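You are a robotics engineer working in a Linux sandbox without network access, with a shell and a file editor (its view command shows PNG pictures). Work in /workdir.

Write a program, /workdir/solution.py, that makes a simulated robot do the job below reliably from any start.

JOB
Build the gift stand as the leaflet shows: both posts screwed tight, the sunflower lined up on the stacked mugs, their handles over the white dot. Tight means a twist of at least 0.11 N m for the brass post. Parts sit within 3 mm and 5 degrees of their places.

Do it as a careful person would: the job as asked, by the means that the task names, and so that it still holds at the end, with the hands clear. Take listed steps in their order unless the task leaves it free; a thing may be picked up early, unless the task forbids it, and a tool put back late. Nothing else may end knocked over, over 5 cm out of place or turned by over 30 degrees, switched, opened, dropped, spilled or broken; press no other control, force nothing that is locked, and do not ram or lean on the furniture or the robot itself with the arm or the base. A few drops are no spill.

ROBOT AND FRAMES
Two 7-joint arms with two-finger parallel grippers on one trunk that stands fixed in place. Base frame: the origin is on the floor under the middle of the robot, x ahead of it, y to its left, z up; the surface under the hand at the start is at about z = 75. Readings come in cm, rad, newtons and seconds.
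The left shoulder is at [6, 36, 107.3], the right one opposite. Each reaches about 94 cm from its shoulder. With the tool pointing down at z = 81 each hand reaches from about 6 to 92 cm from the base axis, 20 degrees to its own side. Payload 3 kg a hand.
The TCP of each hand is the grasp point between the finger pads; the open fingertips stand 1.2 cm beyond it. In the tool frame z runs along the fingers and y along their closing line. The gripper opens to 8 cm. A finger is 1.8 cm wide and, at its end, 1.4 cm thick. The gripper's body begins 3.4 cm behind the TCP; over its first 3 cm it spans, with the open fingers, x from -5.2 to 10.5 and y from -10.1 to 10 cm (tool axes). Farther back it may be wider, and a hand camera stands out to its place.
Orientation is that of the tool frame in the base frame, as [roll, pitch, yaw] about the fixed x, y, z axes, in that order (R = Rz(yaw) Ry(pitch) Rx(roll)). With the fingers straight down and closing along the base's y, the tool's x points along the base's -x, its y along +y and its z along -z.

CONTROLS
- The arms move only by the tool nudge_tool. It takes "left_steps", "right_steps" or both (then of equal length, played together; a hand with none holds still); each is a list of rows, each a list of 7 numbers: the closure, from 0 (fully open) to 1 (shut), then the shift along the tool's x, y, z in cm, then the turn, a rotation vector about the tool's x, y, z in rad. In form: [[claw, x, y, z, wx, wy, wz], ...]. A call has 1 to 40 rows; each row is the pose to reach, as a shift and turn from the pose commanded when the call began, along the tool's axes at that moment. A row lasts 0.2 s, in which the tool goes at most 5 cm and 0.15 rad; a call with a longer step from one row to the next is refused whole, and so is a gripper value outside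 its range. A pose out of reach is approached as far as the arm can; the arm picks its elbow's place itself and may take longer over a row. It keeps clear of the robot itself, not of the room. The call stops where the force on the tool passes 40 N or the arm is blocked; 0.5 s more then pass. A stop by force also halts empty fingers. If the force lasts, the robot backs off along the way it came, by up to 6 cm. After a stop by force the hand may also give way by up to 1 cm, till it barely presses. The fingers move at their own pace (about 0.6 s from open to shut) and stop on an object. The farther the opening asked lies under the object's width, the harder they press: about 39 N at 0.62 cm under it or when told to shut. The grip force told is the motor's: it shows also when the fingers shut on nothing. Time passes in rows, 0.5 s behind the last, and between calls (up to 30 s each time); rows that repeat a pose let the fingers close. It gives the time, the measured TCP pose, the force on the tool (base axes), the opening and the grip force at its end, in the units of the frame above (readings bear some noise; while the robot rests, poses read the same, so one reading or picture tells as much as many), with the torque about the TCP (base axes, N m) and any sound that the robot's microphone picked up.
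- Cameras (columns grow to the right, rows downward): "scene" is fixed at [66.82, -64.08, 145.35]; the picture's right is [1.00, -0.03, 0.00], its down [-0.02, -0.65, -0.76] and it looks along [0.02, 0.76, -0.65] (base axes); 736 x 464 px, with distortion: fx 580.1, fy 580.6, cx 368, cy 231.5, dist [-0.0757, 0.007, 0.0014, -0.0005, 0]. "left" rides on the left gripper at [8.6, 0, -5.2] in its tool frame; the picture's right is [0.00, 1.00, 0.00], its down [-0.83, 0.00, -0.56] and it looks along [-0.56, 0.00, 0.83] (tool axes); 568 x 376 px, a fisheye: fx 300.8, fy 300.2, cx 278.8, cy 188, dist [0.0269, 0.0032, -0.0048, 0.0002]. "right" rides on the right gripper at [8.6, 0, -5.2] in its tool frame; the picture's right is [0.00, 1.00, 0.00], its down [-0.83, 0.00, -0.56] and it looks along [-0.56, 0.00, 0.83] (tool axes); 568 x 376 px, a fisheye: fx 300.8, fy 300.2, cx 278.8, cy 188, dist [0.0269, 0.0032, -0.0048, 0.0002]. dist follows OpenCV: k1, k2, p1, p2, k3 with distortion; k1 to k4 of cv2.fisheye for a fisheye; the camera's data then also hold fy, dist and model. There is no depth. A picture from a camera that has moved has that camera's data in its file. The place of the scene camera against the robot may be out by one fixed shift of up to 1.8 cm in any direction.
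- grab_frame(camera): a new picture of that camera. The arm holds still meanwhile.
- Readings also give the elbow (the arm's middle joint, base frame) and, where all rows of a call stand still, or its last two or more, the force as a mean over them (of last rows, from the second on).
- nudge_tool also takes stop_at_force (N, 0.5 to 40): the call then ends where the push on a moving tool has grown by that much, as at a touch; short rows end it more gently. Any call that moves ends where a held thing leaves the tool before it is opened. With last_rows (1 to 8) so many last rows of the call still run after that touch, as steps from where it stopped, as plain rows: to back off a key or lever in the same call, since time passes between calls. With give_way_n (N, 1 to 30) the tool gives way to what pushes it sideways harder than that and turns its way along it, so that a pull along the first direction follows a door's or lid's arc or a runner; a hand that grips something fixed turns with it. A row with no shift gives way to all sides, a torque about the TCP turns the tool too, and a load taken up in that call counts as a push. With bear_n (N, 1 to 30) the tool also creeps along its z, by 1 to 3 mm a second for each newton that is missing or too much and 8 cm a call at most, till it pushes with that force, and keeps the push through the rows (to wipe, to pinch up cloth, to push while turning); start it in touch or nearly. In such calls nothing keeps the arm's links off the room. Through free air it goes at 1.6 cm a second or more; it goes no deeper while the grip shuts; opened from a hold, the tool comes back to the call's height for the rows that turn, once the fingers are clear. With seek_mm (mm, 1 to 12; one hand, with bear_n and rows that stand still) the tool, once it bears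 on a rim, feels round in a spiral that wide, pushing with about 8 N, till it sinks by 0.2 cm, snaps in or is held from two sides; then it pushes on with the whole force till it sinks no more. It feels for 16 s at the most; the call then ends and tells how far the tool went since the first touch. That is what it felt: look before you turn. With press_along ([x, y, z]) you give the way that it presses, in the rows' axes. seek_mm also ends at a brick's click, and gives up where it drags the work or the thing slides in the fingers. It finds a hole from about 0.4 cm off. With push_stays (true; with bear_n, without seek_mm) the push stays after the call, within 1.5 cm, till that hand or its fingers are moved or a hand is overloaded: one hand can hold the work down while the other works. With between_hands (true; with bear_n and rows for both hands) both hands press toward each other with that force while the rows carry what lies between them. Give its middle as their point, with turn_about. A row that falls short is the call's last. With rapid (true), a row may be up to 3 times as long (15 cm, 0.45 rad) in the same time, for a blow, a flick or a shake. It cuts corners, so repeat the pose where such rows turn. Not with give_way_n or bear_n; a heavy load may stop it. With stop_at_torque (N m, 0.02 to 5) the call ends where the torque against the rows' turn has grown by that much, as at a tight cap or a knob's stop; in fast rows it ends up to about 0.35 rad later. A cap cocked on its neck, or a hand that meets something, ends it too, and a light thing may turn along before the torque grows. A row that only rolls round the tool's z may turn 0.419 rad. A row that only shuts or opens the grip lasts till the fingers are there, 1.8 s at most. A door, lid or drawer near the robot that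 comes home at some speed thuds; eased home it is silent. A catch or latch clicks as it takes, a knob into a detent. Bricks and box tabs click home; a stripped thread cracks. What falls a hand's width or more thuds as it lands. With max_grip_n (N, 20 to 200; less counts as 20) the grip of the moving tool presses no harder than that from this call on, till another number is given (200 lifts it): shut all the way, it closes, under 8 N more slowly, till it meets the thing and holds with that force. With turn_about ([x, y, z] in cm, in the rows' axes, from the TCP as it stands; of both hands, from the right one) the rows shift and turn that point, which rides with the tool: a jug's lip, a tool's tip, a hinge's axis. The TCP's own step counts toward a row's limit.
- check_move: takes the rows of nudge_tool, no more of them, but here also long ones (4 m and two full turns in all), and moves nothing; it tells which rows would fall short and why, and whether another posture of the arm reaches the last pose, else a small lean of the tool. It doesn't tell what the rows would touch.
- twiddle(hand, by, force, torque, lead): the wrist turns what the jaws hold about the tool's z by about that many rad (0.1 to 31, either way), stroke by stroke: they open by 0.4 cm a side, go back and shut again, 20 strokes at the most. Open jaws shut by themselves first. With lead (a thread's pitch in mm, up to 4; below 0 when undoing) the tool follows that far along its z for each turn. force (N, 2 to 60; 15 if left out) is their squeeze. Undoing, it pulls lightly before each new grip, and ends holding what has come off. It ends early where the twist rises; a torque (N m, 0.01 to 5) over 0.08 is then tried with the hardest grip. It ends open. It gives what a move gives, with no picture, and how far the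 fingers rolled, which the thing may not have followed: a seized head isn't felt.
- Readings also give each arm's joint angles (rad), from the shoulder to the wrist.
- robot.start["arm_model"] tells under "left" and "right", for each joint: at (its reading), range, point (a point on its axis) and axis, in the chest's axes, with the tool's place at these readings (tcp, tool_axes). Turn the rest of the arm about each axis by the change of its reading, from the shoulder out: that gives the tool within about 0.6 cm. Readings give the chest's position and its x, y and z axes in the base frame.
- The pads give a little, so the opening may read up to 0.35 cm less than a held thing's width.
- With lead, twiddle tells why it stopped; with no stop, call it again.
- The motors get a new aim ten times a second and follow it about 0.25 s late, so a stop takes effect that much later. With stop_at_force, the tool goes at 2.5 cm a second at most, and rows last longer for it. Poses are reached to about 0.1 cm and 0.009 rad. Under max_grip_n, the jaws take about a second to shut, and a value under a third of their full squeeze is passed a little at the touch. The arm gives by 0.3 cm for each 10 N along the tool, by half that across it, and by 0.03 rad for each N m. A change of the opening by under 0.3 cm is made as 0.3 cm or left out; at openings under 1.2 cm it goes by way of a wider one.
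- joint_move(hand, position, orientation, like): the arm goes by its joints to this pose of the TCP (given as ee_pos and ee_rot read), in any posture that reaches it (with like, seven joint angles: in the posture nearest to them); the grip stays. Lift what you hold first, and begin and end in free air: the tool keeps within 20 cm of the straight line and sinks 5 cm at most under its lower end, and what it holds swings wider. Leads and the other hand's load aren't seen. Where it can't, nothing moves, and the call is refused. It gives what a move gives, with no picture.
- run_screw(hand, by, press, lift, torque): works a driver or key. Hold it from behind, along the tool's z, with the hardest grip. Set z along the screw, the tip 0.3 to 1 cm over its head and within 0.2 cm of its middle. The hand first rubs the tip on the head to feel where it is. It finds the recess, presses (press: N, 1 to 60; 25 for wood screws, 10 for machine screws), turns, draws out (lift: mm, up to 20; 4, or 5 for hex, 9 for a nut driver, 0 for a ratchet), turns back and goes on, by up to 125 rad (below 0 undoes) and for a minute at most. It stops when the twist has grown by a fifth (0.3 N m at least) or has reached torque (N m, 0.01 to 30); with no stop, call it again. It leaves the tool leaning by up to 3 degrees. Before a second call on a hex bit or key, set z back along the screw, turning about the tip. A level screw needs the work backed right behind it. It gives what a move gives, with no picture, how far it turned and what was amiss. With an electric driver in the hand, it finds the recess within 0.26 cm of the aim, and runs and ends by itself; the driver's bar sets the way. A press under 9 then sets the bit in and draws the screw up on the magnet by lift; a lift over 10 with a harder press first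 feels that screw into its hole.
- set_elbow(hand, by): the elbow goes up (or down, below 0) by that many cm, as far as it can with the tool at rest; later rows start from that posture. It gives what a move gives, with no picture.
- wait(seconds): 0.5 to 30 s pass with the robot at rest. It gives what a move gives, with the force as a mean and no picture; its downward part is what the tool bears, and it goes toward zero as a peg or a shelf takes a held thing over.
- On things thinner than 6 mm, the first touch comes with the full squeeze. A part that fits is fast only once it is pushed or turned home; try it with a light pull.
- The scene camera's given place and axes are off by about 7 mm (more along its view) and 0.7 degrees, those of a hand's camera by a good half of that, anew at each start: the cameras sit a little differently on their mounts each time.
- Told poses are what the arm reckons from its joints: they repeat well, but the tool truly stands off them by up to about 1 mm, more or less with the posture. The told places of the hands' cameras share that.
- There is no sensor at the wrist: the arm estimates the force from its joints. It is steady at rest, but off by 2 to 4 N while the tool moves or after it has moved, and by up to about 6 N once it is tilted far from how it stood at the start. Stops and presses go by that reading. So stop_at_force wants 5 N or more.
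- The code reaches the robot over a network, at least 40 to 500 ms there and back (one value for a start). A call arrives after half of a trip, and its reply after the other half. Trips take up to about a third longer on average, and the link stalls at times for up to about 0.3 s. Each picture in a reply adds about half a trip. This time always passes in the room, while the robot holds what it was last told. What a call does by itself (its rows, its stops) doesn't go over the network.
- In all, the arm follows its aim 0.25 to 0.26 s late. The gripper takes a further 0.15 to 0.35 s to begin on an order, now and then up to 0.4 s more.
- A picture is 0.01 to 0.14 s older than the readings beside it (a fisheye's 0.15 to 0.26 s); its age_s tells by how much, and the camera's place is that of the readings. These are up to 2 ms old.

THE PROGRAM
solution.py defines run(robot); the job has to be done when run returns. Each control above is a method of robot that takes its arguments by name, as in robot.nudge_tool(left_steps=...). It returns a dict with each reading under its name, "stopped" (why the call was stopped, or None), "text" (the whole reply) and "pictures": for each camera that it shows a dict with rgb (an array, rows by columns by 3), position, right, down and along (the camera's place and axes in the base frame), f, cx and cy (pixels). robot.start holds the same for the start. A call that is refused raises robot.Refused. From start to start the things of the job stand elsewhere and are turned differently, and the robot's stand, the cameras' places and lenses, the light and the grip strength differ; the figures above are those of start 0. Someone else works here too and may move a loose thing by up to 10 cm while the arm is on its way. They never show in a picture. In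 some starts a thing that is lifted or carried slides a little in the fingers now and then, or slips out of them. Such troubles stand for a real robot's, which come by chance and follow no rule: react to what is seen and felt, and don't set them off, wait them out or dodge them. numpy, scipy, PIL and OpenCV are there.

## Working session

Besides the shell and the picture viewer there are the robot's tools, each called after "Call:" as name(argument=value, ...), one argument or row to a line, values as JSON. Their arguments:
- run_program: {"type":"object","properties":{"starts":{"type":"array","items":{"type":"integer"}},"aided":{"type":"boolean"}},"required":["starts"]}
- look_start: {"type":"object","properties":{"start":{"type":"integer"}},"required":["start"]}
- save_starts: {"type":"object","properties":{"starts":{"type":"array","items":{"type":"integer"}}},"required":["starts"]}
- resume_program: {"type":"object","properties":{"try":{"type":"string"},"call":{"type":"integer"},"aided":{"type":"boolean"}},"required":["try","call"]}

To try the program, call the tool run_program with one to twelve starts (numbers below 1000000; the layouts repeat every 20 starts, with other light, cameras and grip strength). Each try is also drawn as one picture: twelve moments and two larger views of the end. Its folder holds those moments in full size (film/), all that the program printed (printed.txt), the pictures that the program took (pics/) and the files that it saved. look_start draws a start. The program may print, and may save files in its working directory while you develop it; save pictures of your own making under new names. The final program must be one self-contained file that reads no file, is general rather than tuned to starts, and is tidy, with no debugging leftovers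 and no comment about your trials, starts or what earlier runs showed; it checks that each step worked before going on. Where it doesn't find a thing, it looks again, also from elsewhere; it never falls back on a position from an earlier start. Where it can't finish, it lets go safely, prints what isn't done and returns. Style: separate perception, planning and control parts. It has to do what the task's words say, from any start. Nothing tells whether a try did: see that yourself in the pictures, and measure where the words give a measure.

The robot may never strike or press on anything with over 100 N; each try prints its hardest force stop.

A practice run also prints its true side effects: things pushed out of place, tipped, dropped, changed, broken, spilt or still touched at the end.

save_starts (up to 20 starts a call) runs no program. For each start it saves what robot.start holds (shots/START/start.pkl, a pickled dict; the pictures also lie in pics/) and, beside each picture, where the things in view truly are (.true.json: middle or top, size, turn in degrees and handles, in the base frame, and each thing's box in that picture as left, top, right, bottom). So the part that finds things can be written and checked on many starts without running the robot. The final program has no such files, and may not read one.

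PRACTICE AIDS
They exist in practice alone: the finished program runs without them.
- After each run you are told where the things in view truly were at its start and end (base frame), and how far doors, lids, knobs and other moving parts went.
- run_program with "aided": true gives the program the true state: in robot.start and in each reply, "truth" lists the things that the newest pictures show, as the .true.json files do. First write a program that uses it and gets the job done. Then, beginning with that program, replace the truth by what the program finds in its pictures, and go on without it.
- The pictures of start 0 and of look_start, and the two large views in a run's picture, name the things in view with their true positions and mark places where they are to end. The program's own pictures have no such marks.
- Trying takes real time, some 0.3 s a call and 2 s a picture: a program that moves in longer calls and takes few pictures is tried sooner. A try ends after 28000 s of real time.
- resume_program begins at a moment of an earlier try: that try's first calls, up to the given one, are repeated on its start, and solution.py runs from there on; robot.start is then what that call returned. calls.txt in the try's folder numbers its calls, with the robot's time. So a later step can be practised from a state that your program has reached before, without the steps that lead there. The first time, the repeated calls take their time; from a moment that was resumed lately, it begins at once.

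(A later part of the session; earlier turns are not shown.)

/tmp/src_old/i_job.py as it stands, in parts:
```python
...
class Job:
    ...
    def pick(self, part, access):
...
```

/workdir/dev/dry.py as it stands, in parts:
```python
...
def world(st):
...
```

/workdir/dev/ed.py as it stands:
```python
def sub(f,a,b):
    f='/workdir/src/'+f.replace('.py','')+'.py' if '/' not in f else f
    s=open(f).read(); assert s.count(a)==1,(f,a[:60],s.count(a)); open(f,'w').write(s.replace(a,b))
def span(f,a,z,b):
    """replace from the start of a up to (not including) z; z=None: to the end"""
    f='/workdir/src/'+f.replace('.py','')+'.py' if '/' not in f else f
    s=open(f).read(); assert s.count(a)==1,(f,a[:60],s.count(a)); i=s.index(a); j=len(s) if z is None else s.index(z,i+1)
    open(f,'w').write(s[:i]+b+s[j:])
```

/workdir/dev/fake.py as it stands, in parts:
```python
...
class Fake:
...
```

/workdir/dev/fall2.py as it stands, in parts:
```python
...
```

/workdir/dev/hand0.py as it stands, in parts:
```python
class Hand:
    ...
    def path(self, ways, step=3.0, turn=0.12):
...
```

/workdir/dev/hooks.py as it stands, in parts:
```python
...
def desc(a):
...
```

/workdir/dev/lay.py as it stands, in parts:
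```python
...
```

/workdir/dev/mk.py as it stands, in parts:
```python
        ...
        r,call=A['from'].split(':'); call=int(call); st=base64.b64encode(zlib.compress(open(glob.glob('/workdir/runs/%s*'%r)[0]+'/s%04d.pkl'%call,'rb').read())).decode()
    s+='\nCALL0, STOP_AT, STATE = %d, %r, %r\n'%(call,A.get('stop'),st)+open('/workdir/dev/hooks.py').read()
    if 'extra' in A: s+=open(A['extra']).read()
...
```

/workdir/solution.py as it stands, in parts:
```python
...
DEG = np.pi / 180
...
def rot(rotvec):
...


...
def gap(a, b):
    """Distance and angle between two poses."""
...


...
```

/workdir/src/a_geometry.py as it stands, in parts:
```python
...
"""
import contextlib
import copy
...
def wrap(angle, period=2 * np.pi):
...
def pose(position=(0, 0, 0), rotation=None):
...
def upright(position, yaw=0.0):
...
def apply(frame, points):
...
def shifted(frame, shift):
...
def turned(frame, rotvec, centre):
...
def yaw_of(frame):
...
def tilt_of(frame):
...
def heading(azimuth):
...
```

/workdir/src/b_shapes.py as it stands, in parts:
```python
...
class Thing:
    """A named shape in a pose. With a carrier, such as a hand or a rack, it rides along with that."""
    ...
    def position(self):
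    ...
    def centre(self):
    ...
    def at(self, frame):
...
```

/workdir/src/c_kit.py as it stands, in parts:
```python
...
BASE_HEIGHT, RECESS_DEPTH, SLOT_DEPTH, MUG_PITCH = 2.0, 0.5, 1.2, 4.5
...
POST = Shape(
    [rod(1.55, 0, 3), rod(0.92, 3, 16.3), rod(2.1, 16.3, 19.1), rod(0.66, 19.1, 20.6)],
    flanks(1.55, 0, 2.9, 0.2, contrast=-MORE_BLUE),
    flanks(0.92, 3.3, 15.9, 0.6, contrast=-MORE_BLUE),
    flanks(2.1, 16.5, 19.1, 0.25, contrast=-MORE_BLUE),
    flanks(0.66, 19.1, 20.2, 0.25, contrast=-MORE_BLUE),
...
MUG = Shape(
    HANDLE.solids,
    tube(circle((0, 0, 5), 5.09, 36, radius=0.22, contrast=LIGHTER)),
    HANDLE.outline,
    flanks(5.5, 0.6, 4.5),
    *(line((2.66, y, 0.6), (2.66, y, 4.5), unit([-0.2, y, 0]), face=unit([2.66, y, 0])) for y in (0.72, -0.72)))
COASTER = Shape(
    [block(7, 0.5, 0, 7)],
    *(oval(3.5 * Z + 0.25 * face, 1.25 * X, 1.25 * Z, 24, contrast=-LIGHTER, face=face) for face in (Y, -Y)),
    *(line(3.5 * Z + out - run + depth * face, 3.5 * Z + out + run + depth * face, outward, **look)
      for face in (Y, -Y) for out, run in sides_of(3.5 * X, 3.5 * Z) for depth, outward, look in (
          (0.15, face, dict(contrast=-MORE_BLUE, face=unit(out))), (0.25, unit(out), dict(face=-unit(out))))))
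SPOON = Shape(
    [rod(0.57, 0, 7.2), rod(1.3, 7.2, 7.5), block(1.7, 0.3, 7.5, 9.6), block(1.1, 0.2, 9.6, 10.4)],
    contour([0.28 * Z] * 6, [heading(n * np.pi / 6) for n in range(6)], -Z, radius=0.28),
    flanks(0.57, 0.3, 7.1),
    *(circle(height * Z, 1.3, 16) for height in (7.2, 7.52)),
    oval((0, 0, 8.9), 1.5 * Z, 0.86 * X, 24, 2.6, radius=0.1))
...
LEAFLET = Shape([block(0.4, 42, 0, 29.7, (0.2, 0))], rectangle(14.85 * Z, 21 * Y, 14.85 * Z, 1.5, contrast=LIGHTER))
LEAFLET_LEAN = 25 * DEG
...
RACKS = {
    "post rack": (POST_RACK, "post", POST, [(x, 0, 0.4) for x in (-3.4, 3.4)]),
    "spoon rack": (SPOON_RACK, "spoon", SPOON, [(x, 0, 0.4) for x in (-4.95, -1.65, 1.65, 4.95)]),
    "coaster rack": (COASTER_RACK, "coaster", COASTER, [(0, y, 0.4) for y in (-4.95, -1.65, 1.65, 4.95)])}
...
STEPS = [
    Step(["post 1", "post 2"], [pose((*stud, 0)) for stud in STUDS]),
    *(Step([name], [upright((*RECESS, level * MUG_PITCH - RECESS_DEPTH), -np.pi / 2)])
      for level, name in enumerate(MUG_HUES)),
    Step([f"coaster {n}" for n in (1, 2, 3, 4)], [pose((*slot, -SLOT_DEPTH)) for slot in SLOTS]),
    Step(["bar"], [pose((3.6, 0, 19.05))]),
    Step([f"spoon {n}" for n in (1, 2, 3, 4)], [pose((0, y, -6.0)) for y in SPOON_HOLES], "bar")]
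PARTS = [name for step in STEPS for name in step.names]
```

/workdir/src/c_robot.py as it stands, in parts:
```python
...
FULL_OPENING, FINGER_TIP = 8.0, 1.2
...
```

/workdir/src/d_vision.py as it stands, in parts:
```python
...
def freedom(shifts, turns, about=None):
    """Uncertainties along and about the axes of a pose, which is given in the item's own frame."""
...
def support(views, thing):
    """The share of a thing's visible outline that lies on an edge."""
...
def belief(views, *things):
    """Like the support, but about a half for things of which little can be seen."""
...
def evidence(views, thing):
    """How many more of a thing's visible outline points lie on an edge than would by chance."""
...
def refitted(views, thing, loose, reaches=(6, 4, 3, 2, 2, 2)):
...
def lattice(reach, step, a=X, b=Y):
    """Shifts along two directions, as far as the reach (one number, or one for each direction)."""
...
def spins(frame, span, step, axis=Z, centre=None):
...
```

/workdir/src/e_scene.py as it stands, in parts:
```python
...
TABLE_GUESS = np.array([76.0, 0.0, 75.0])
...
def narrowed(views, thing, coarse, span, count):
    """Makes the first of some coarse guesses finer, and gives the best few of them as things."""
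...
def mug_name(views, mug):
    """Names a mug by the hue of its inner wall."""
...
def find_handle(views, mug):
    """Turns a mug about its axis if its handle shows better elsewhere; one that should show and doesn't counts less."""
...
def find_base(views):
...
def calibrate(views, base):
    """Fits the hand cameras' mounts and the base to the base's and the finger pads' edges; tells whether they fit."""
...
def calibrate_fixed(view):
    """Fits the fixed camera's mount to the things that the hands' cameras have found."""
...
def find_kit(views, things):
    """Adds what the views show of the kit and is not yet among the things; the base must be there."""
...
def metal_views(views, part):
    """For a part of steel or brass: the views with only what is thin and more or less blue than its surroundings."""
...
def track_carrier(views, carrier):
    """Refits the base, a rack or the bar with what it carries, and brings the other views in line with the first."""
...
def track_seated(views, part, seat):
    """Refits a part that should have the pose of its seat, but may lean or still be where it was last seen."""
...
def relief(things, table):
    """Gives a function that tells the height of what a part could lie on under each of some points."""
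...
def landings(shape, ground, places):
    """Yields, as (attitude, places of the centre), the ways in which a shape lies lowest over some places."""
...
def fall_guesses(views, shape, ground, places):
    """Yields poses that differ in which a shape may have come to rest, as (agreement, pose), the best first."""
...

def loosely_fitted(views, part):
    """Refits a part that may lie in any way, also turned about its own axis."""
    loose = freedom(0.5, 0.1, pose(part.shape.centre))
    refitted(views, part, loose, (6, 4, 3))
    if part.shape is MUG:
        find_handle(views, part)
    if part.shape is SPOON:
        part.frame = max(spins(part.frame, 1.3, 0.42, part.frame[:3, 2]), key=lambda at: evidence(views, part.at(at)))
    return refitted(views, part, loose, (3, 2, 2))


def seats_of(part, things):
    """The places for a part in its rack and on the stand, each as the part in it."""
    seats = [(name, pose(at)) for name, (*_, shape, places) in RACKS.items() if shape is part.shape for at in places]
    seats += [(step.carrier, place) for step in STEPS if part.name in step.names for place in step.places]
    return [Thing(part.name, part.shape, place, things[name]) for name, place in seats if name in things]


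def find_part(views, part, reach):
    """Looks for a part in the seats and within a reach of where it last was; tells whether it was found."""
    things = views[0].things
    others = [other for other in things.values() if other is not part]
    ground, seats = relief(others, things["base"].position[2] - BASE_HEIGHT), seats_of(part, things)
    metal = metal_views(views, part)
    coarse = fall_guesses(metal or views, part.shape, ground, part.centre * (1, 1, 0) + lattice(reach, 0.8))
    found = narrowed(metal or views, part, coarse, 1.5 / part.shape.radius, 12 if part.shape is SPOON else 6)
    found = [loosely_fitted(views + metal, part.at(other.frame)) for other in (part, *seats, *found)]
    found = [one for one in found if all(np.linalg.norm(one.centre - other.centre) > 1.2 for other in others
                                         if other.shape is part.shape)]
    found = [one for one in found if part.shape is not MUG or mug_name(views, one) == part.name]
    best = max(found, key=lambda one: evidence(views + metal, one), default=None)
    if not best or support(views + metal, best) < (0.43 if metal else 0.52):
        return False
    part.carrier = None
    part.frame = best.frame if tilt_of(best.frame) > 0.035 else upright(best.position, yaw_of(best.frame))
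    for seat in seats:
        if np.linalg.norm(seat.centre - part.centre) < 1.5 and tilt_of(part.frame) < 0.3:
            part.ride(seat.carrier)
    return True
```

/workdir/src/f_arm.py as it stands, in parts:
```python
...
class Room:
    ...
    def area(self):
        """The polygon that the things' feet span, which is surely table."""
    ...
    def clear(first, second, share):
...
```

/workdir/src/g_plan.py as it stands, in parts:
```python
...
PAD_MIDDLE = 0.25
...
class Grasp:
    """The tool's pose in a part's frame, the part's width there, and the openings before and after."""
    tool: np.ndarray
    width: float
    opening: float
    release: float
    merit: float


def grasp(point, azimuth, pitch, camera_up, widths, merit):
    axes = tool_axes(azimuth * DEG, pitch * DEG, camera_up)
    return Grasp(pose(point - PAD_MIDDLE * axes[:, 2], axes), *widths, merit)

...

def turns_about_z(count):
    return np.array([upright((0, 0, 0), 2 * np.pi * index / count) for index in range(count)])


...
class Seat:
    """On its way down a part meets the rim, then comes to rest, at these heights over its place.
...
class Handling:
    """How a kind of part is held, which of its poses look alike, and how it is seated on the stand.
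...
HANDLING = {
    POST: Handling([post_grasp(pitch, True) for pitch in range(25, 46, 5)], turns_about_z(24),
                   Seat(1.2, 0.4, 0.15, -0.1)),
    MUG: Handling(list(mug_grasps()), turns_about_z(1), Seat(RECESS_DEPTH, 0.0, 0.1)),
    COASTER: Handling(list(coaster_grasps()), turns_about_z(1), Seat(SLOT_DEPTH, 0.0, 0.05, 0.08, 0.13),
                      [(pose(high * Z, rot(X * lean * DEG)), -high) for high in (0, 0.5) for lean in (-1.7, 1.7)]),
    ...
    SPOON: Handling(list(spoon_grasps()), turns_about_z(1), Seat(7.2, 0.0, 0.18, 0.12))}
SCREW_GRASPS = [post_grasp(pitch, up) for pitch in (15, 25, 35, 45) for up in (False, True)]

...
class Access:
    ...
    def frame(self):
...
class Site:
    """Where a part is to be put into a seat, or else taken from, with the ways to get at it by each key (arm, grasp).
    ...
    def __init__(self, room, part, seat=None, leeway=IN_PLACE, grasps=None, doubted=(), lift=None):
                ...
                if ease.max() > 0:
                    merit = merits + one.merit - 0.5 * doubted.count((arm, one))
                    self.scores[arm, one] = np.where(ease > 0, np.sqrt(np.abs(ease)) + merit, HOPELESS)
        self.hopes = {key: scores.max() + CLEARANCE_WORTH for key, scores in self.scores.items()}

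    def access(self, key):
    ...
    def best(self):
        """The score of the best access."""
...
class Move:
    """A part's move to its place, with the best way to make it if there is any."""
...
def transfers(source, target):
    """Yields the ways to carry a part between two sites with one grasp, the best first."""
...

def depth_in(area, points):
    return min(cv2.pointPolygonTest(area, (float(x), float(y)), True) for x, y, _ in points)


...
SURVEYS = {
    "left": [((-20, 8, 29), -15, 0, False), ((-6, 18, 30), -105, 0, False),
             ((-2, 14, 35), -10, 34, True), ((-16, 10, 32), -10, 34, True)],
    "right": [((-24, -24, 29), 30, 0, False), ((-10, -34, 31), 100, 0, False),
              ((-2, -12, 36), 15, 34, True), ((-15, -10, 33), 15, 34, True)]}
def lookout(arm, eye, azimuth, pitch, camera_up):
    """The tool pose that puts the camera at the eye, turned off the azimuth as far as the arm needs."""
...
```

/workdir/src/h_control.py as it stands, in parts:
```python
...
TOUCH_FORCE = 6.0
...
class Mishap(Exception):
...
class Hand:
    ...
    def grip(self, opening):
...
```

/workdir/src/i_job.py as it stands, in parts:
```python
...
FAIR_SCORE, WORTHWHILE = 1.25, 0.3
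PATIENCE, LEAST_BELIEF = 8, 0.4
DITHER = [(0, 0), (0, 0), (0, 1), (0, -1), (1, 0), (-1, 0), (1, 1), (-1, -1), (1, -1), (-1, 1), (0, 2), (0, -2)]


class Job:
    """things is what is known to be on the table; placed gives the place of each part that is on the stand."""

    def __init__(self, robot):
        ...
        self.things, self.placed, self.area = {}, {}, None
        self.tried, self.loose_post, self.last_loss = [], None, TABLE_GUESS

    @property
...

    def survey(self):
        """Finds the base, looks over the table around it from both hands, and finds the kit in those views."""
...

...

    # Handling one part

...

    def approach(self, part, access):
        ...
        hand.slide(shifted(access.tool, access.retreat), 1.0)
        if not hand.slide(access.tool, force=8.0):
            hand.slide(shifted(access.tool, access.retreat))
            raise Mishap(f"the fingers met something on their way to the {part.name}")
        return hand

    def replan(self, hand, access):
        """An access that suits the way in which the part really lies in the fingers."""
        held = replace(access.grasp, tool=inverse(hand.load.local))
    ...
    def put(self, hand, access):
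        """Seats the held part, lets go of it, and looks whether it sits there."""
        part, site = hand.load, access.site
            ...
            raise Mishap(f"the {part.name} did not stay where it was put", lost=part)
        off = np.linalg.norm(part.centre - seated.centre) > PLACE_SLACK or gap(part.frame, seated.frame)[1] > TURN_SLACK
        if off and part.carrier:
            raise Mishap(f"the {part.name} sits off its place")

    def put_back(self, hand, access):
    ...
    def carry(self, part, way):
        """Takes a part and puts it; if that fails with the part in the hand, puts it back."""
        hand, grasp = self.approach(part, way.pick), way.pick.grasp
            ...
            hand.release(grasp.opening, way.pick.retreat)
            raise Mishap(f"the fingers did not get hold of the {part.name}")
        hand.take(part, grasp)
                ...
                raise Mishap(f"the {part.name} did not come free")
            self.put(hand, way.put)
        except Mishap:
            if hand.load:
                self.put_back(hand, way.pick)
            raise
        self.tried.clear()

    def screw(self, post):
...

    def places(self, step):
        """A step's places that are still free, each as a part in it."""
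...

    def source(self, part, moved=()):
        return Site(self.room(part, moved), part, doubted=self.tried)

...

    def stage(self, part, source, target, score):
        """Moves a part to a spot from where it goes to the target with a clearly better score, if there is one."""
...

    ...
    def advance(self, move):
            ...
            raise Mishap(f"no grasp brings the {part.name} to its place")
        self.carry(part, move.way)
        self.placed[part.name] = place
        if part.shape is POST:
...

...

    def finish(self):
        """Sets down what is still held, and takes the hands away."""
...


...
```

```bash
cd /workdir && cat > /tmp/e3.py <<'E'
import sys; sys.path.insert(0,'/workdir/dev')
from ed import *
sub('g_plan','''    """The tool's pose in a part's frame, the part's width there, and the openings before and after."""
    tool: np.ndarray
    width: float
    opening: float
    release: float
    merit: float
''','''    """The tool's pose in a part's frame, the part's width there, and the openings before and after.

    For a low grasp the fingertips feel their way on down to what the part lies on.
    """
    tool: np.ndarray
    width: float
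    opening: float
    release: float
    merit: float
    low: bool = False
''')
sub('g_plan','''def turns_about_z(count):''','''# For a part that lies: where along it the fingertips may hold it, how far under its middle they stop, the widths.
LOW_HOLDS = {POST: ((11.5, 10.0, 13.0), 0.55, (0.92, 2.2, 2.2)),
             SPOON: ((5.6, 4.8), 0.15, (0.57, 1.6, 1.3)),
             COASTER: ((4.6, 3.6, 5.6), -0.1, (7.0, 8.0, 7.8))}


def low_grasps(part):
    """Grasps from above for a part that lies, leaning so far that the hand can also hold it upright."""
    heights, depth, widths = LOW_HOLDS[part.shape]
    x, y, _ = -part.frame[2, :3]
    azimuth = np.arctan2(y, 0 if part.shape is COASTER else x)
    for height, pitch, camera_up in itertools.product(heights, (45, 51, 57, 63, 69, 78, 90), (False, True)):
        corner = (FINGER_TIP - PAD_MIDDLE) * np.sin(pitch * DEG) + 0.9 * np.cos(pitch * DEG)
        point, merit = height * Z + (depth - corner) * heading(azimuth), -0.15 * abs(height - heights[0])
        yield replace(grasp(point, azimuth / DEG, pitch, camera_up, widths, merit - 0.3), low=True)


def turns_about_z(count):''')
sub('g_plan','''SCREW_GRASPS = [''','''# A spoon that is held by its handle is let go while it is only part way in its hole.
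RESCUE = {**HANDLING, SPOON: Handling([], turns_about_z(1), Seat(3.8, 0.0, 0.18, 0.0),
                                      [(shifted(turn, 3.4 * Z), -0.5 * abs(turn[0, 1])) for turn in turns_about_z(24)]),
          POST: replace(HANDLING[POST], grasps=[])}
COASTER_TURNS = [turned(flip, Y * n * np.pi / 2, COASTER.centre) for flip in turns_about_z(2) for n in range(4)]
SCREW_GRASPS = [''')
sub('g_plan','''                    merit = merits + one.merit - 0.5 * doubted.count((arm, one))
''','''                    doubts = sum(arm is other and np.allclose(one.tool, old.tool, atol=0.1) for other, old in doubted)
                    merit = merits + one.merit - 0.5 * doubts
''')
sub('g_plan','''def depth_in(area, points):''','''def rescues(room, part, places, doubted):
    """Yields the moves of a part that has fallen over to each of some places, in each of its like poses."""
    handling = RESCUE[part.shape]
    for turn in COASTER_TURNS if part.shape is COASTER else [pose()]:
        lying = part.at(part.frame @ turn)
        grasps = [*handling.grasps, *low_grasps(lying)]
        source = Site(room, lying, grasps=grasps, doubted=doubted)
        for place in places:
            target = Site(room, place, handling.seat, handling.leeway, grasps)
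            yield Move(part, source, target, next(transfers(source, target), None))


def depth_in(area, points):''')

# ---- job
sub('i_job','''        self.tried, self.loose_post, self.last_loss = [], None, TABLE_GUESS
''','''        self.tried, self.lost, self.loose_post, self.seatings = [], [], None, collections.Counter()
''')
sub('a_geometry','import contextlib','import collections\nimport contextlib')
span('i_job','    def survey(self):','    # Handling one part','''    def overview(self, centre):
        """Views from those lookouts around a centre that the hands get to, and lastly from the fixed camera."""
        views = []
        for arm, hand in self.hands.items():
            hand.grip(FULL_OPENING)
            for eye, *turn in SURVEYS[arm.side]:
                with contextlib.suppress(Mishap):
                    self.lead(hand, lookout(arm, centre + eye, *turn))
                    views.append(self.look(hand))
            self.park(hand)
        return [*views, self.look()]

    def survey(self):
        """Finds the base, looks over the table around it from both hands, and finds the kit in those views."""
        base = find_base([self.look(hand) for hand in (*self.hands.values(), None)])
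        for _ in range(3):
            *views, fixed = self.overview(base.position)
            base = find_base(views or [fixed])
            if len(views) >= 6 and calibrate(views, base):
                break
        else:
            raise Mishap("the base was not found")
        self.things["base"] = base
        find_kit(views, self.things)
        calibrate_fixed(fixed)
        self.area = self.room().area()

    def search(self, attempt):
        """Looks for what is missing or has been disturbed, from other places and more widely with each attempt."""
        views = self.overview(self.base.position + 4 * Z + 4 * heading(2.4 * attempt))
        for name in ("base", *RACKS):
            if name in self.things:
                track_carrier(views, self.things[name])
        known = [self.things[name] for name in PARTS if name in self.things]
        for part in [*self.lost, *(part for part in known if belief(views, part) < LEAST_BELIEF)]:
            if find_part(views, part, min(18 + 8 * attempt, 34)):
                self.things[part.name] = part
                if part.name in self.placed and is_off(part, self.place_of(part)):
                    del self.placed[part.name]
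        self.lost = [part for part in self.lost if part.name not in self.things]
        if not self.lost:
            find_kit(views, self.things)
        if missing := [name for name in PARTS if name not in self.things]:
            raise Mishap(f"the {missing[0]} was not found")

''')
sub('i_job','''        if not hand.slide(access.tool, force=8.0):
            hand.slide(shifted(access.tool, access.retreat))
            raise Mishap(f"the fingers met something on their way to the {part.name}")
''','''        hand.slide(access.tool, force=8.0)
        if gap(hand.frame, access.tool)[0] > 0.4:
            hand.slide(shifted(access.tool, access.retreat))
            raise Mishap(f"the fingers met something on their way to the {part.name}")
        if access.grasp.low and not hand.stopped:
            hand.slide(shifted(hand.aim, -0.6 * Z), 0.06, TOUCH_FORCE)
''')
sub('i_job','''        off = np.linalg.norm(part.centre - seated.centre) > PLACE_SLACK or gap(part.frame, seated.frame)[1] > TURN_SLACK
        if off and part.carrier:
            raise Mishap(f"the {part.name} sits off its place")
''','''        return not is_off(part, seated)
''')
sub('i_job','''"""Seats the held part, lets go of it, and looks whether it sits there."""''','''"""Seats the held part and lets go of it; tells whether it is then seen to sit there."""''')
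sub('i_job','''"""Takes a part and puts it; if that fails with the part in the hand, puts it back."""''','''"""Takes a part and puts it; tells whether it sits well. If that fails, puts it back."""''')
sub('i_job','''            raise Mishap(f"the fingers did not get hold of the {part.name}")''','''            raise Mishap(f"the fingers did not get hold of the {part.name}", lost=None if part.carrier else part)''')
sub('i_job','''            self.put(hand, way.put)
        except Mishap:
            if hand.load:
                self.put_back(hand, way.pick)
            raise
        self.tried.clear()
''','''            sits = self.put(hand, way.put)
        except Mishap:
            if hand.load:
                self.put_back(hand, way.pick)
            raise
        self.tried.clear()
        return sits
''')
span('i_job','    def places(self, step):','    def source(self','''    def place_of(self, part):
        return Thing(part.name, part.shape, self.placed[part.name], self.things[step_of(part.name).carrier])

    def places(self, step):
        """A step's places that are not yet done, each as a part in it."""
        like, taken = self.things[step.names[0]], [self.placed[name] for name in step.names if name in self.placed]
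        return [Thing(like.name, like.shape, place, self.things[step.carrier])
                for place in step.places if not any(place is other for other in taken)]

''')
sub('c_kit','''for name in step.names]
''','''for name in step.names]


def step_of(name):
    return next(step for step in STEPS if name in step.names)
''')
sub('e_scene','''    seats += [(step.carrier, place) for step in STEPS if part.name in step.names for place in step.places]''','''    seats += [(step_of(part.name).carrier, place) for place in step_of(part.name).places]''')
sub('i_job','''    def stage(self, part''','''    def stray_move(self, part, parts, places):
        """The best move of a part that has left its rack, to a place that no other one of some parts is in."""
        places = [place for place in places
                  if all(np.linalg.norm(place.centre - other.centre) > 1.5 for other in parts if other is not part)]
        if tilt_of(part.frame) > 0.3:
            moves = rescues(self.room(part), part, places, self.tried)
        else:
            moves = itertools.chain(*self.moves([part], places))
        return max(moves, key=lambda move: move.score)

    def stage(self, part''')
span('i_job','''        self.carry(part, move.way)
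        self.placed''','    def finish(self):','''        sits = self.carry(part, move.way)
        self.seatings[part.name] += 1
        if (sits or self.seatings[part.name] >= MOST_SEATINGS) and not move.way.pick.grasp.low:
            self.placed[part.name] = place
            if not sits:
                print(f"The {part.name} may sit a little off its place.")
            if part.shape is POST:
                self.loose_post, part.local = part, shifted(place, move.target.seat.rest * Z)

    def work_on(self, step):
        if self.loose_post:
            self.screw(self.loose_post)
            return
        parts = [self.things[name] for name in step.names if name not in self.placed]
        if len(parts) == len(step.names):
            self.make_way(step)
        strays = [part for part in parts if part.shape in LOW_HOLDS and not (part.carrier and part.carrier.name in RACKS)]
        if strays:
            self.advance(self.stray_move(strays[0], parts, self.places(step)))
        else:
            self.advance(self.next_move(parts, self.places(step)))

    def undone(self):
        return [name for name in PARTS if name not in self.placed or self.things[name] is self.loose_post]

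    def note_loss(self, part):
        """Takes a part off the known things, and lifts the hand that had it."""
        self.lost.append(self.things.pop(part.name))
        hand = min(self.hands.values(), key=lambda hand: np.linalg.norm(hand.frame[:3, 3] - part.centre))
        hand.slide(shifted(hand.aim, 6 * Z), force=10.0)

    def build(self):
        """Works on the first step that is not done, again and again, till all are done or one is given up."""
        rounds, mishaps, searches = collections.Counter(), collections.Counter(), 0
        while undone := self.undone():
            step = step_of(undone[0])
            rounds[step] += 1
            if rounds[step] > 3 * PATIENCE:
                raise Mishap(f"the {undone[0]} gets no nearer to its place")
            try:
                if any(name not in self.things for name in PARTS):
                    searches += 1
                    self.search(searches - 1)
                else:
                    searches = 0
                    self.work_on(step)
            except Mishap as mishap:
                mishaps[step] += 1
                if mishaps[step] > PATIENCE or searches >= MOST_SEARCHES or any(hand.load for hand in self.hands.values()):
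                    raise
                if mishap.lost:
                    self.note_loss(mishap.lost)

''')
sub('i_job','''PATIENCE, LEAST_BELIEF = 8, 0.4
''','''PATIENCE, MOST_SEARCHES, MOST_SEATINGS, LEAST_BELIEF = 8, 4, 4, 0.4
''')
sub('i_job','''class Job:''','''def is_off(part, place):
    angle = tilt_of(part.frame) if part.shape is POST else gap(part.frame, place.frame)[1]
    return np.linalg.norm(part.centre - place.centre) > PLACE_SLACK or angle > TURN_SLACK


class Job:''')
E
./py /tmp/e3.py; cat /tmp/o0 /tmp/o1; cat dev/dry.py
```

```text
start43 post 2 38s True s 0.65 ('d 0.18', [78.0, -12.3, 85.3], 0) tilt 0 None yaw -29
start43 orange mug 55s True s 0.92 ('d 0.17', [63.8, 25.0, 77.5], 0) tilt 0 None yaw -0
start43 bar 21s True s 0.94 ('d 0.12', [71.7, 6.4, 76.8], 0) tilt 0 None yaw 0
start46 post 1 35s True s 0.52 ('d 0.22', [71.9, -6.1, 77.9], 90) tilt 90 None yaw 1
start46 blue mug 61s True s 0.94 ('d 0.11', [83.4, 16.7, 79.5], 0) tilt 0 None yaw 1
start46 bar 23s True s 0.93 ('d 0.15', [71.8, 6.2, 76.8], 0) tilt 0 None yaw -0
from lib import *
from lay import LAY
def world(st):
    T=LAY[st]; g=lambda k:[t for t in T if k in t['name']]; s=g('brass')[0]['centre'][1]+17; W={}
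    def add(n,sh,f): W[n]=Thing(n,sh,f)
    add('base',BASE,upright((81.9,3.5+s,77))); add('rest',BAR_REST,upright((71.75,3.5+s,75)))
    for (n,(sh,pn,ps,pl)),p in zip(RACKS.items(),((85.2,-17),(69.85,-17),(63.2,-4.03))):
        add(n,sh,upright((p[0],p[1]+s,75)))
        for i,q in enumerate(pl): W['%s %d'%(pn,i+1)]=Thing('%s %d'%(pn,i+1),ps,pose(q),W[n])
    for n in MUG_HUES:
        t=g(n.split()[0]+' st')[0]; add(n,MUG,upright(np.r_[t['centre'][:2],75]-.85*heading(t['yaw']*DEG),t['yaw']*DEG))
    t=g('bamboo')[0]; add('bar',BAR,upright(np.r_[t['centre'][:2],t['foot_top_z'][0]],(t['yaw']+90)*DEG))
    return W
def desc(a):
    R=a.tool[:3,:3]; f=R[:,2]; up=R[:,0]@(unit(f*[1,1,0]) if np.hypot(*f[:2])>.05 else X)>0
    return ('~' if not np.allclose(a.held,a.alike) else '')+'%s az%.0f p%.0f%s %.1f'%(a.arm.side[0],np.arctan2(*(f if np.hypot(*f[:2])>.05 else R[:,0])[1::-1])/DEG,np.arccos(-f[2])/DEG,'U' if up else 'D',a.score)
```

```bash
cd /workdir && cat > /tmp/e4.py <<'E'
import sys; sys.path.insert(0,'/workdir/dev')
from ed import *
sub('i_job','''            hand.grip(FULL_OPENING)
            for eye''','''            for eye''')
sub('i_job','''centre + eye, *turn))
                    views''','''centre + eye, *turn))
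                    hand.grip(FULL_OPENING)
                    views''')
sub('i_job','heading(2.4 * attempt))','heading(2.4 * (attempt + 1)))')
sub('i_job','''        known = [self.things[name] for name in PARTS if name in self.things]
''','''        known = [part for name, part in self.things.items()
                 if name in PARTS and not (part.shape is POST and name in self.placed)]
''')
E
./py /tmp/e4.py; cat > dev/resc.py <<'E'
# resc.py kind n : can the planner rescue parts from made-up landings?
from fake import *
kind,N=sys.argv[1],int(sys.argv[2]); rng=np.random.default_rng(int(sys.argv[3]) if len(sys.argv)>3 and sys.argv[3][0]!='-' else 0); ok=0; ims=[]
def stagejob(st,kind,k):
    R=Fake(); job=R.job=Job(R); W=job.things; W.update(world(st)); B=W['base']
    W['leaflet']=Thing('leaflet',LEAFLET,pose((99,B.position[1],75),rot(Y*LEAFLET_LEAN))); job.area=job.room().area()
    for step in STEPS:
        mine=kind in step.names[0]; places=list(step.places); rng.shuffle(places) if kind!='coaster' else None
        for n,q in list(zip(step.names,step.places))[:k if mine else 9]:
            W[n].carrier=W[step.carrier]; W[n].local=q; job.placed[n]=q
        if mine: return job,step,W[step.names[k]]
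for i in range(N):
    st=int(rng.choice([0,2,3,4,5,7,8,9,10,12,1])); job,step,p=stagejob(st,kind,rng.integers({'post':2,'bar':1}.get(kind,4)) if kind in('post','coaster','spoon','bar') else 0)
    a,b=p.centre,job.places(step)[rng.integers(len(job.places(step)))].centre
    c=(a+(b-a)*rng.uniform(0,1))*(1,1,0)+np.r_[rng.normal(0,5,2),0]+(heading(rng.uniform(0,7))*8 if kind=='post' else 0); c[0]=np.clip(c[0],58,95)
    g=relief([t for t in job.things.values() if t is not p],75)
    L=[shifted(f,cs[0]) for f,cs in landings(p.shape,g,c[None]) if kind!='post' or tilt_of(f)>.3]
    yaw=rng.uniform(0,7) if kind!='coaster' else rng.normal(0,.3)
    f=min(L,key=lambda f:abs(wrap(np.arctan2(f[1,0],f[0,0])-yaw))+.3*apply(f,p.shape.centre)[2])
    p.carrier=None; p.frame=f@upright((0,0,0),rng.uniform(-1,1)*(kind=='spoon'))
    if p.centre[2]>81: continue
    t=time.time(); parts=[job.things[n] for n in step.names if n not in job.placed]
    m=job.stray_move(p,parts,job.places(step)); ok+=bool(m.way)
    print(st,p.name,(p.centre-job.base.position*(1,1,0)).round(1),'axis az %.0f tilt %.0f'%(np.arctan2(f[1,2],f[0,2])/DEG,tilt_of(f)/DEG),'%.0fs'%(time.time()-t),m.way and '%s > %s %s'%(desc(m.way.pick),desc(m.way.put),m.way.pick.grasp.low) or 'NONE src %.1f'%max(mm.source.best() for mm in rescues(job.room(p),p,job.places(step)[:1],[])),flush=True)
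print(ok)
E
sleep 240; cat /tmp/o0 /tmp/o1
```

```text
start43 post 2 38s True s 0.65 ('d 0.18', [78.0, -12.3, 85.3], 0) tilt 0 None yaw -29
start43 orange mug 55s True s 0.92 ('d 0.17', [63.8, 25.0, 77.5], 0) tilt 0 None yaw -0
start43 bar 21s True s 0.94 ('d 0.12', [71.7, 6.4, 76.8], 0) tilt 0 None yaw 0
start43 spoon 3 52s True s 0.45 ('d 15.53', [68.2, -17.2, 80.6], 5) tilt 91 None yaw -10
start43 spoon 2 59s False s 0.12 ('d 14.92', [68.2, -17.2, 80.6], 5) tilt 2 None yaw 22
start43 coaster 4 18s False s 0.09 ('d 93.67', [20.4, 5.8, 4.8], 0) tilt 0 None yaw -3
start49 green mug 43s True s 0.91 ('d 0.15', [77.1, 21.1, 77.5], 0) tilt 0 None yaw -0
start49 bar 20s True s 0.94 ('d 0.10', [72.9, 5.7, 76.8], 0) tilt 0 None yaw 0
start49 spoon 1 46s True s 0.63 ('d 0.13', [79.1, -12.4, 75.7], 86) tilt 87 None yaw -3
start49 spoon 3 56s True s 0.49 ('d 0.21', [64.6, -17.1, 80.6], 2) tilt 3 spoon rack yaw 2
start49 coaster 4 19s True s 0.79 ('d 0.13', [81.0, 7.4, 77.2], 0) tilt 90 None yaw 1
start46 post 1 35s True s 0.52 ('d 0.22', [71.9, -6.1, 77.9], 90) tilt 90 None yaw 1
start46 blue mug 61s True s 0.94 ('d 0.11', [83.4, 16.7, 79.5], 0) tilt 0 None yaw 1
start46 bar 23s True s 0.93 ('d 0.15', [71.8, 6.2, 76.8], 0) tilt 0 None yaw -0
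start46 spoon 4 52s True s 0.44 ('d 16.96', [77.6, -11.2, 75.6], 87) tilt 88 None yaw 38
start46 spoon 1 59s False s 0.14 ('d 21.18', [77.6, -11.2, 75.6], 87) tilt 2 None yaw 18
start46 coaster 4 18s False s 0.12 ('d 8.23', [63.1, 1.3, 78.9], 82) tilt 0 None yaw -0
start51 post 2 31s True s 0.61 ('d 0.20', [87.7, -4.9, 79.5], 90) tilt 90 None yaw 4
start51 blue mug 43s True s 0.93 ('d 0.20', [84.0, 33.6, 77.5], 0) tilt 0 None yaw -1
start51 bar 22s True s 0.95 ('d 0.07', [71.5, 13.2, 76.8], 0) tilt 0 None yaw 0
start51 spoon 3 51s True s 0.64 ('d 0.12', [85.1, -0.8, 78.2], 103) tilt 106 None yaw -24
```

```bash
cd /workdir && pkill -f fall2.py; cat > /tmp/e5.py <<'E'
import sys; sys.path.insert(0,'/workdir/dev')
from ed import *
span('e_scene','def loosely_fitted',None,'''def loosely_fitted(views, part):
    return refitted(views, part, freedom(0.5, 0.1, pose(part.shape.centre)), (6, 4, 3, 2, 2))


def in_seats(views, part):
    """The part in each free seat, in its rack or on the stand, in which the views show it."""
    things = views[0].things
    seats = [(name, pose(at)) for name, (*_, shape, places) in RACKS.items() if shape is part.shape for at in places]
    seats += [(step_of(part.name).carrier, place) for place in step_of(part.name).places]
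    seated = [Thing(part.name, part.shape, place, things[name]) for name, place in seats if name in things]
    return [one for one in seated if is_single(things, one) and track_seated(views, one, one.frame) > 0.55]


def fallen(views, part, reach):
    """The part in each pose within a reach of where it last was in which the views show it."""
    things, metal = views[0].things, metal_views(views, part)
    ground = relief([thing for thing in things.values() if thing is not part], things["base"].position[2] - BASE_HEIGHT)
    coarse = fall_guesses(metal or views, part.shape, ground, part.centre * (1, 1, 0) + lattice(reach, 0.8))
    found = narrowed(metal or views, part, coarse, 1.5 / part.shape.radius, 14 if part.shape is SPOON else 7)
    found = [loosely_fitted(metal or views, one) for one in (part.at(part.frame), *found)]
    return [one for one in found if is_single(things, one) and support(metal or views, one) > (0.4 if metal else 0.52)]


def is_single(things, part):
    """Whether a part is not just another one of its kind, in that one's place."""
    return all(np.linalg.norm(part.centre - other.centre) > 1.2 for other in things.values()
               if other.shape is part.shape and other.name != part.name)


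def find_part(views, part, reach):
    """Looks for a part in its seats or else within a reach of where it last was; tells whether it was found."""
    found = in_seats(views, part) or fallen(views, part, reach)
    found = [one for one in found if part.shape is not MUG or mug_name(views, one) == part.name]
    if not found:
        return False
    views = views + metal_views(views, part) * (found[0].carrier is None)
    best = max(found, key=lambda one: evidence(views, one))
    if part.shape is MUG:
        find_handle(views, best)
    if part.shape is SPOON:
        best.frame = max(spins(best.frame, 1.6, 0.26, best.frame[:3, 2]), key=lambda at: evidence(views, part.at(at)))
    frame, part.carrier = loosely_fitted(views, best).frame, best.carrier
    part.frame = frame if tilt_of(frame) > 0.035 else upright(frame[:3, 3], yaw_of(frame))
    return True
''')
E
./py /tmp/e5.py; (./py dev/fall2.py 0 spoon,coaster > /tmp/o0 2>&1 &) ; timeout 500 ./py dev/resc.py post 14; cat /tmp/o0
```

```text
12 post 2 [ 13.1 -21.7  76. ] axis az 130 tilt 90 0s NONE src -9.0
3 post 2 [ 8.4 -8.  76.9] axis az -77 tilt 97 0s NONE src -9.0
12 post 1 [11.8 -5.3 76. ] axis az -63 tilt 90 0s NONE src -9.0
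7 post 2 [  2.5 -27.1  76. ] axis az 170 tilt 90 1s r az-10 p12D 1.2 > r az-0 p78U 1.6 True
8 post 2 [  4.5 -10.7  77.2] axis az 130 tilt 83 1s NONE src -9.0
0 post 2 [ 6.8  0.7 77.1] axis az 70 tilt 97 0s NONE src -9.0
4 post 1 [ 5.9 -9.5 77.9] axis az -97 tilt 77 1s r az39 p20U 0.8 > r az-30 p63D 1.7 True
8 post 2 [ 8.  -6.7 76. ] axis az -83 tilt 90 0s NONE src -9.0
1 post 1 [ 5.1  0.9 77.7] axis az -70 tilt 97 0s NONE src -9.0
9 post 1 [  0.9 -12.   77.2] axis az 56 tilt 83 0s NONE src -9.0
4 post 2 [-1.2 -7.6 77.7] axis az -137 tilt 90 3s r az43 p12D 1.2 > r az60 p78U 2.2 True
1 post 1 [13.1  2.1 76. ] axis az -70 tilt 90 0s NONE src -9.0
9 post 1 [12.7  8.6 76. ] axis az -117 tilt 90 0s NONE src -9.0
1 post 1 [ -5.5 -11.2  77.5] axis az -77 tilt 90 1s NONE src -9.0
3
```

```bash
cd /workdir && timeout 250 ./py dev/resc.py coaster 18; timeout 250 ./py dev/resc.py spoon 18; cat /tmp/o0
```

```text
12 coaster 3 [-17.5  -8.8  76.8] axis az -90 tilt 90 3s l az-90 p12D 1.6 > ~l az-90 p76U 2.2 True
3 coaster 4 [-15.7 -10.1  76.8] axis az -90 tilt 90 1s NONE src 1.4
10 coaster 3 [-9.9  3.4 76.4] axis az -90 tilt 90 1s l az-0 p12D 2.0 > ~l az-90 p76U 2.2 True
7 coaster 2 [-19.9  -5.   80.2] axis az -90 tilt 15 1s l az20 p38U 1.2 > ~l az2 p35U 2.1 False
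0 coaster 2 [-4.2 -9.5 77.2] axis az -103 tilt 90 1s l az-13 p33U 0.9 > ~l az-90 p55D 2.0 True
12 coaster 1 [-7.9 -3.6 77.7] axis az -90 tilt 90 1s l az180 p0D 1.3 > ~l az-90 p88U 1.9 True
9 coaster 3 [-1.4 10.3 80.2] axis az -76 tilt 30 2s l az-76 p15D 2.2 > ~l az-90 p47D 2.2 True
4 coaster 4 [-5.   4.6 80.2] axis az -76 tilt 30 1s l az27 p69D 0.9 > ~l az-4 p25U 0.5 False
4 coaster 1 [-23.9 -10.4  76.8] axis az -145 tilt 90 4s l az35 p45U 2.0 > ~l az-90 p47D 2.0 True
12 coaster 3 [-20.  -10.9  76.8] axis az -62 tilt 90 2s l az28 p45U 1.8 > ~l az-90 p47D 2.0 True
12 coaster 2 [-8.7 -6.3 77.7] axis az -131 tilt 90 1s NONE src 1.5
9 coaster 4 [-14.3   3.   77.6] axis az -117 tilt 120 1s NONE src 2.0
1 coaster 1 [ 4.3 -7.8 79. ] axis az -103 tilt 120 1s NONE src -9.0
9 coaster 4 [ -6.1 -13.2  77.2] axis az -90 tilt 120 1s NONE src 2.0
0 coaster 2 [-11.3 -17.4  78.1] axis az -76 tilt 45 1s NONE src 1.2
1 coaster 2 [-17.5  -4.   80. ] axis az -90 tilt 15 0s NONE src -9.0
7 coaster 3 [-5.9  5.6 79.7] axis az -76 tilt 135 1s NONE src 1.3
9
12 spoon 3 [ 8.9 -6.8 75.6] axis az 107 tilt 90 0s NONE src -9.0
4 spoon 4 [ -7.9 -20.4  80.1] axis az 28 tilt 90 0s r az-152 p12U 1.7 > ~r az84 p78D 2.0 True
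5 spoon 1 [-12.8 -13.1  76.7] axis az -174 tilt 75 0s NONE src -9.0
12 spoon 3 [ -9.3 -18.1  78.8] axis az -77 tilt 45 0s NONE src 1.8
9 spoon 3 [ 2.6 -4.4 80.8] axis az -121 tilt 45 0s NONE src -9.0
12 spoon 2 [ -2.4 -12.4  77.6] axis az -24 tilt 90 0s NONE src -9.0
2 spoon 4 [ 8.  -7.3 76.4] axis az 55 tilt 105 0s NONE src -9.0
7 spoon 3 [ 0.2 -6.1 77.6] axis az 173 tilt 90 0s NONE src -9.0
8 spoon 2 [ 5.3 -4.9 77.6] axis az -77 tilt 90 0s NONE src -9.0
9 spoon 4 [  4.1 -13.9  78.4] axis az 107 tilt 105 0s NONE src -9.0
2 spoon 4 [ -8.8 -19.7  80.1] axis az -161 tilt 90 1s r az19 p0U 1.7 > ~r az77 p90D 2.2 True
7 spoon 1 [ 4.  -5.8 80. ] axis az 81 tilt 60 0s NONE src -9.0
0 spoon 1 [-13.9 -15.7  76.5] axis az 147 tilt 75 2s r az-33 p30U 1.9 > ~r az55 p45D 1.8 True
0 spoon 3 [10.  -5.4 75.6] axis az 133 tilt 90 0s NONE src -9.0
1 spoon 1 [-18.  -17.   76.5] axis az 55 tilt 75 0s NONE src -9.0
3 spoon 3 [-11.  -20.6  80. ] axis az -64 tilt 90 0s NONE src -9.0
0 spoon 1 [-1.7 -6.1 78.8] axis az 2 tilt 75 0s NONE src -9.0
7 spoon 2 [ -8.5 -13.3  75.6] axis az 173 tilt 90 0s NONE src -9.0
3
start43 spoon 3 28s False s 0.18 ('d 18.73', [68.2, -17.2, 80.6], 5) tilt 2 None yaw 15
start43 spoon 2 25s False s 0.12 ('d 14.92', [68.2, -17.2, 80.6], 5) tilt 2 None yaw 22
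start43 coaster 4 29s False s 0.09 ('d 93.67', [20.4, 5.8, 4.8], 0) tilt 0 None yaw -3
```

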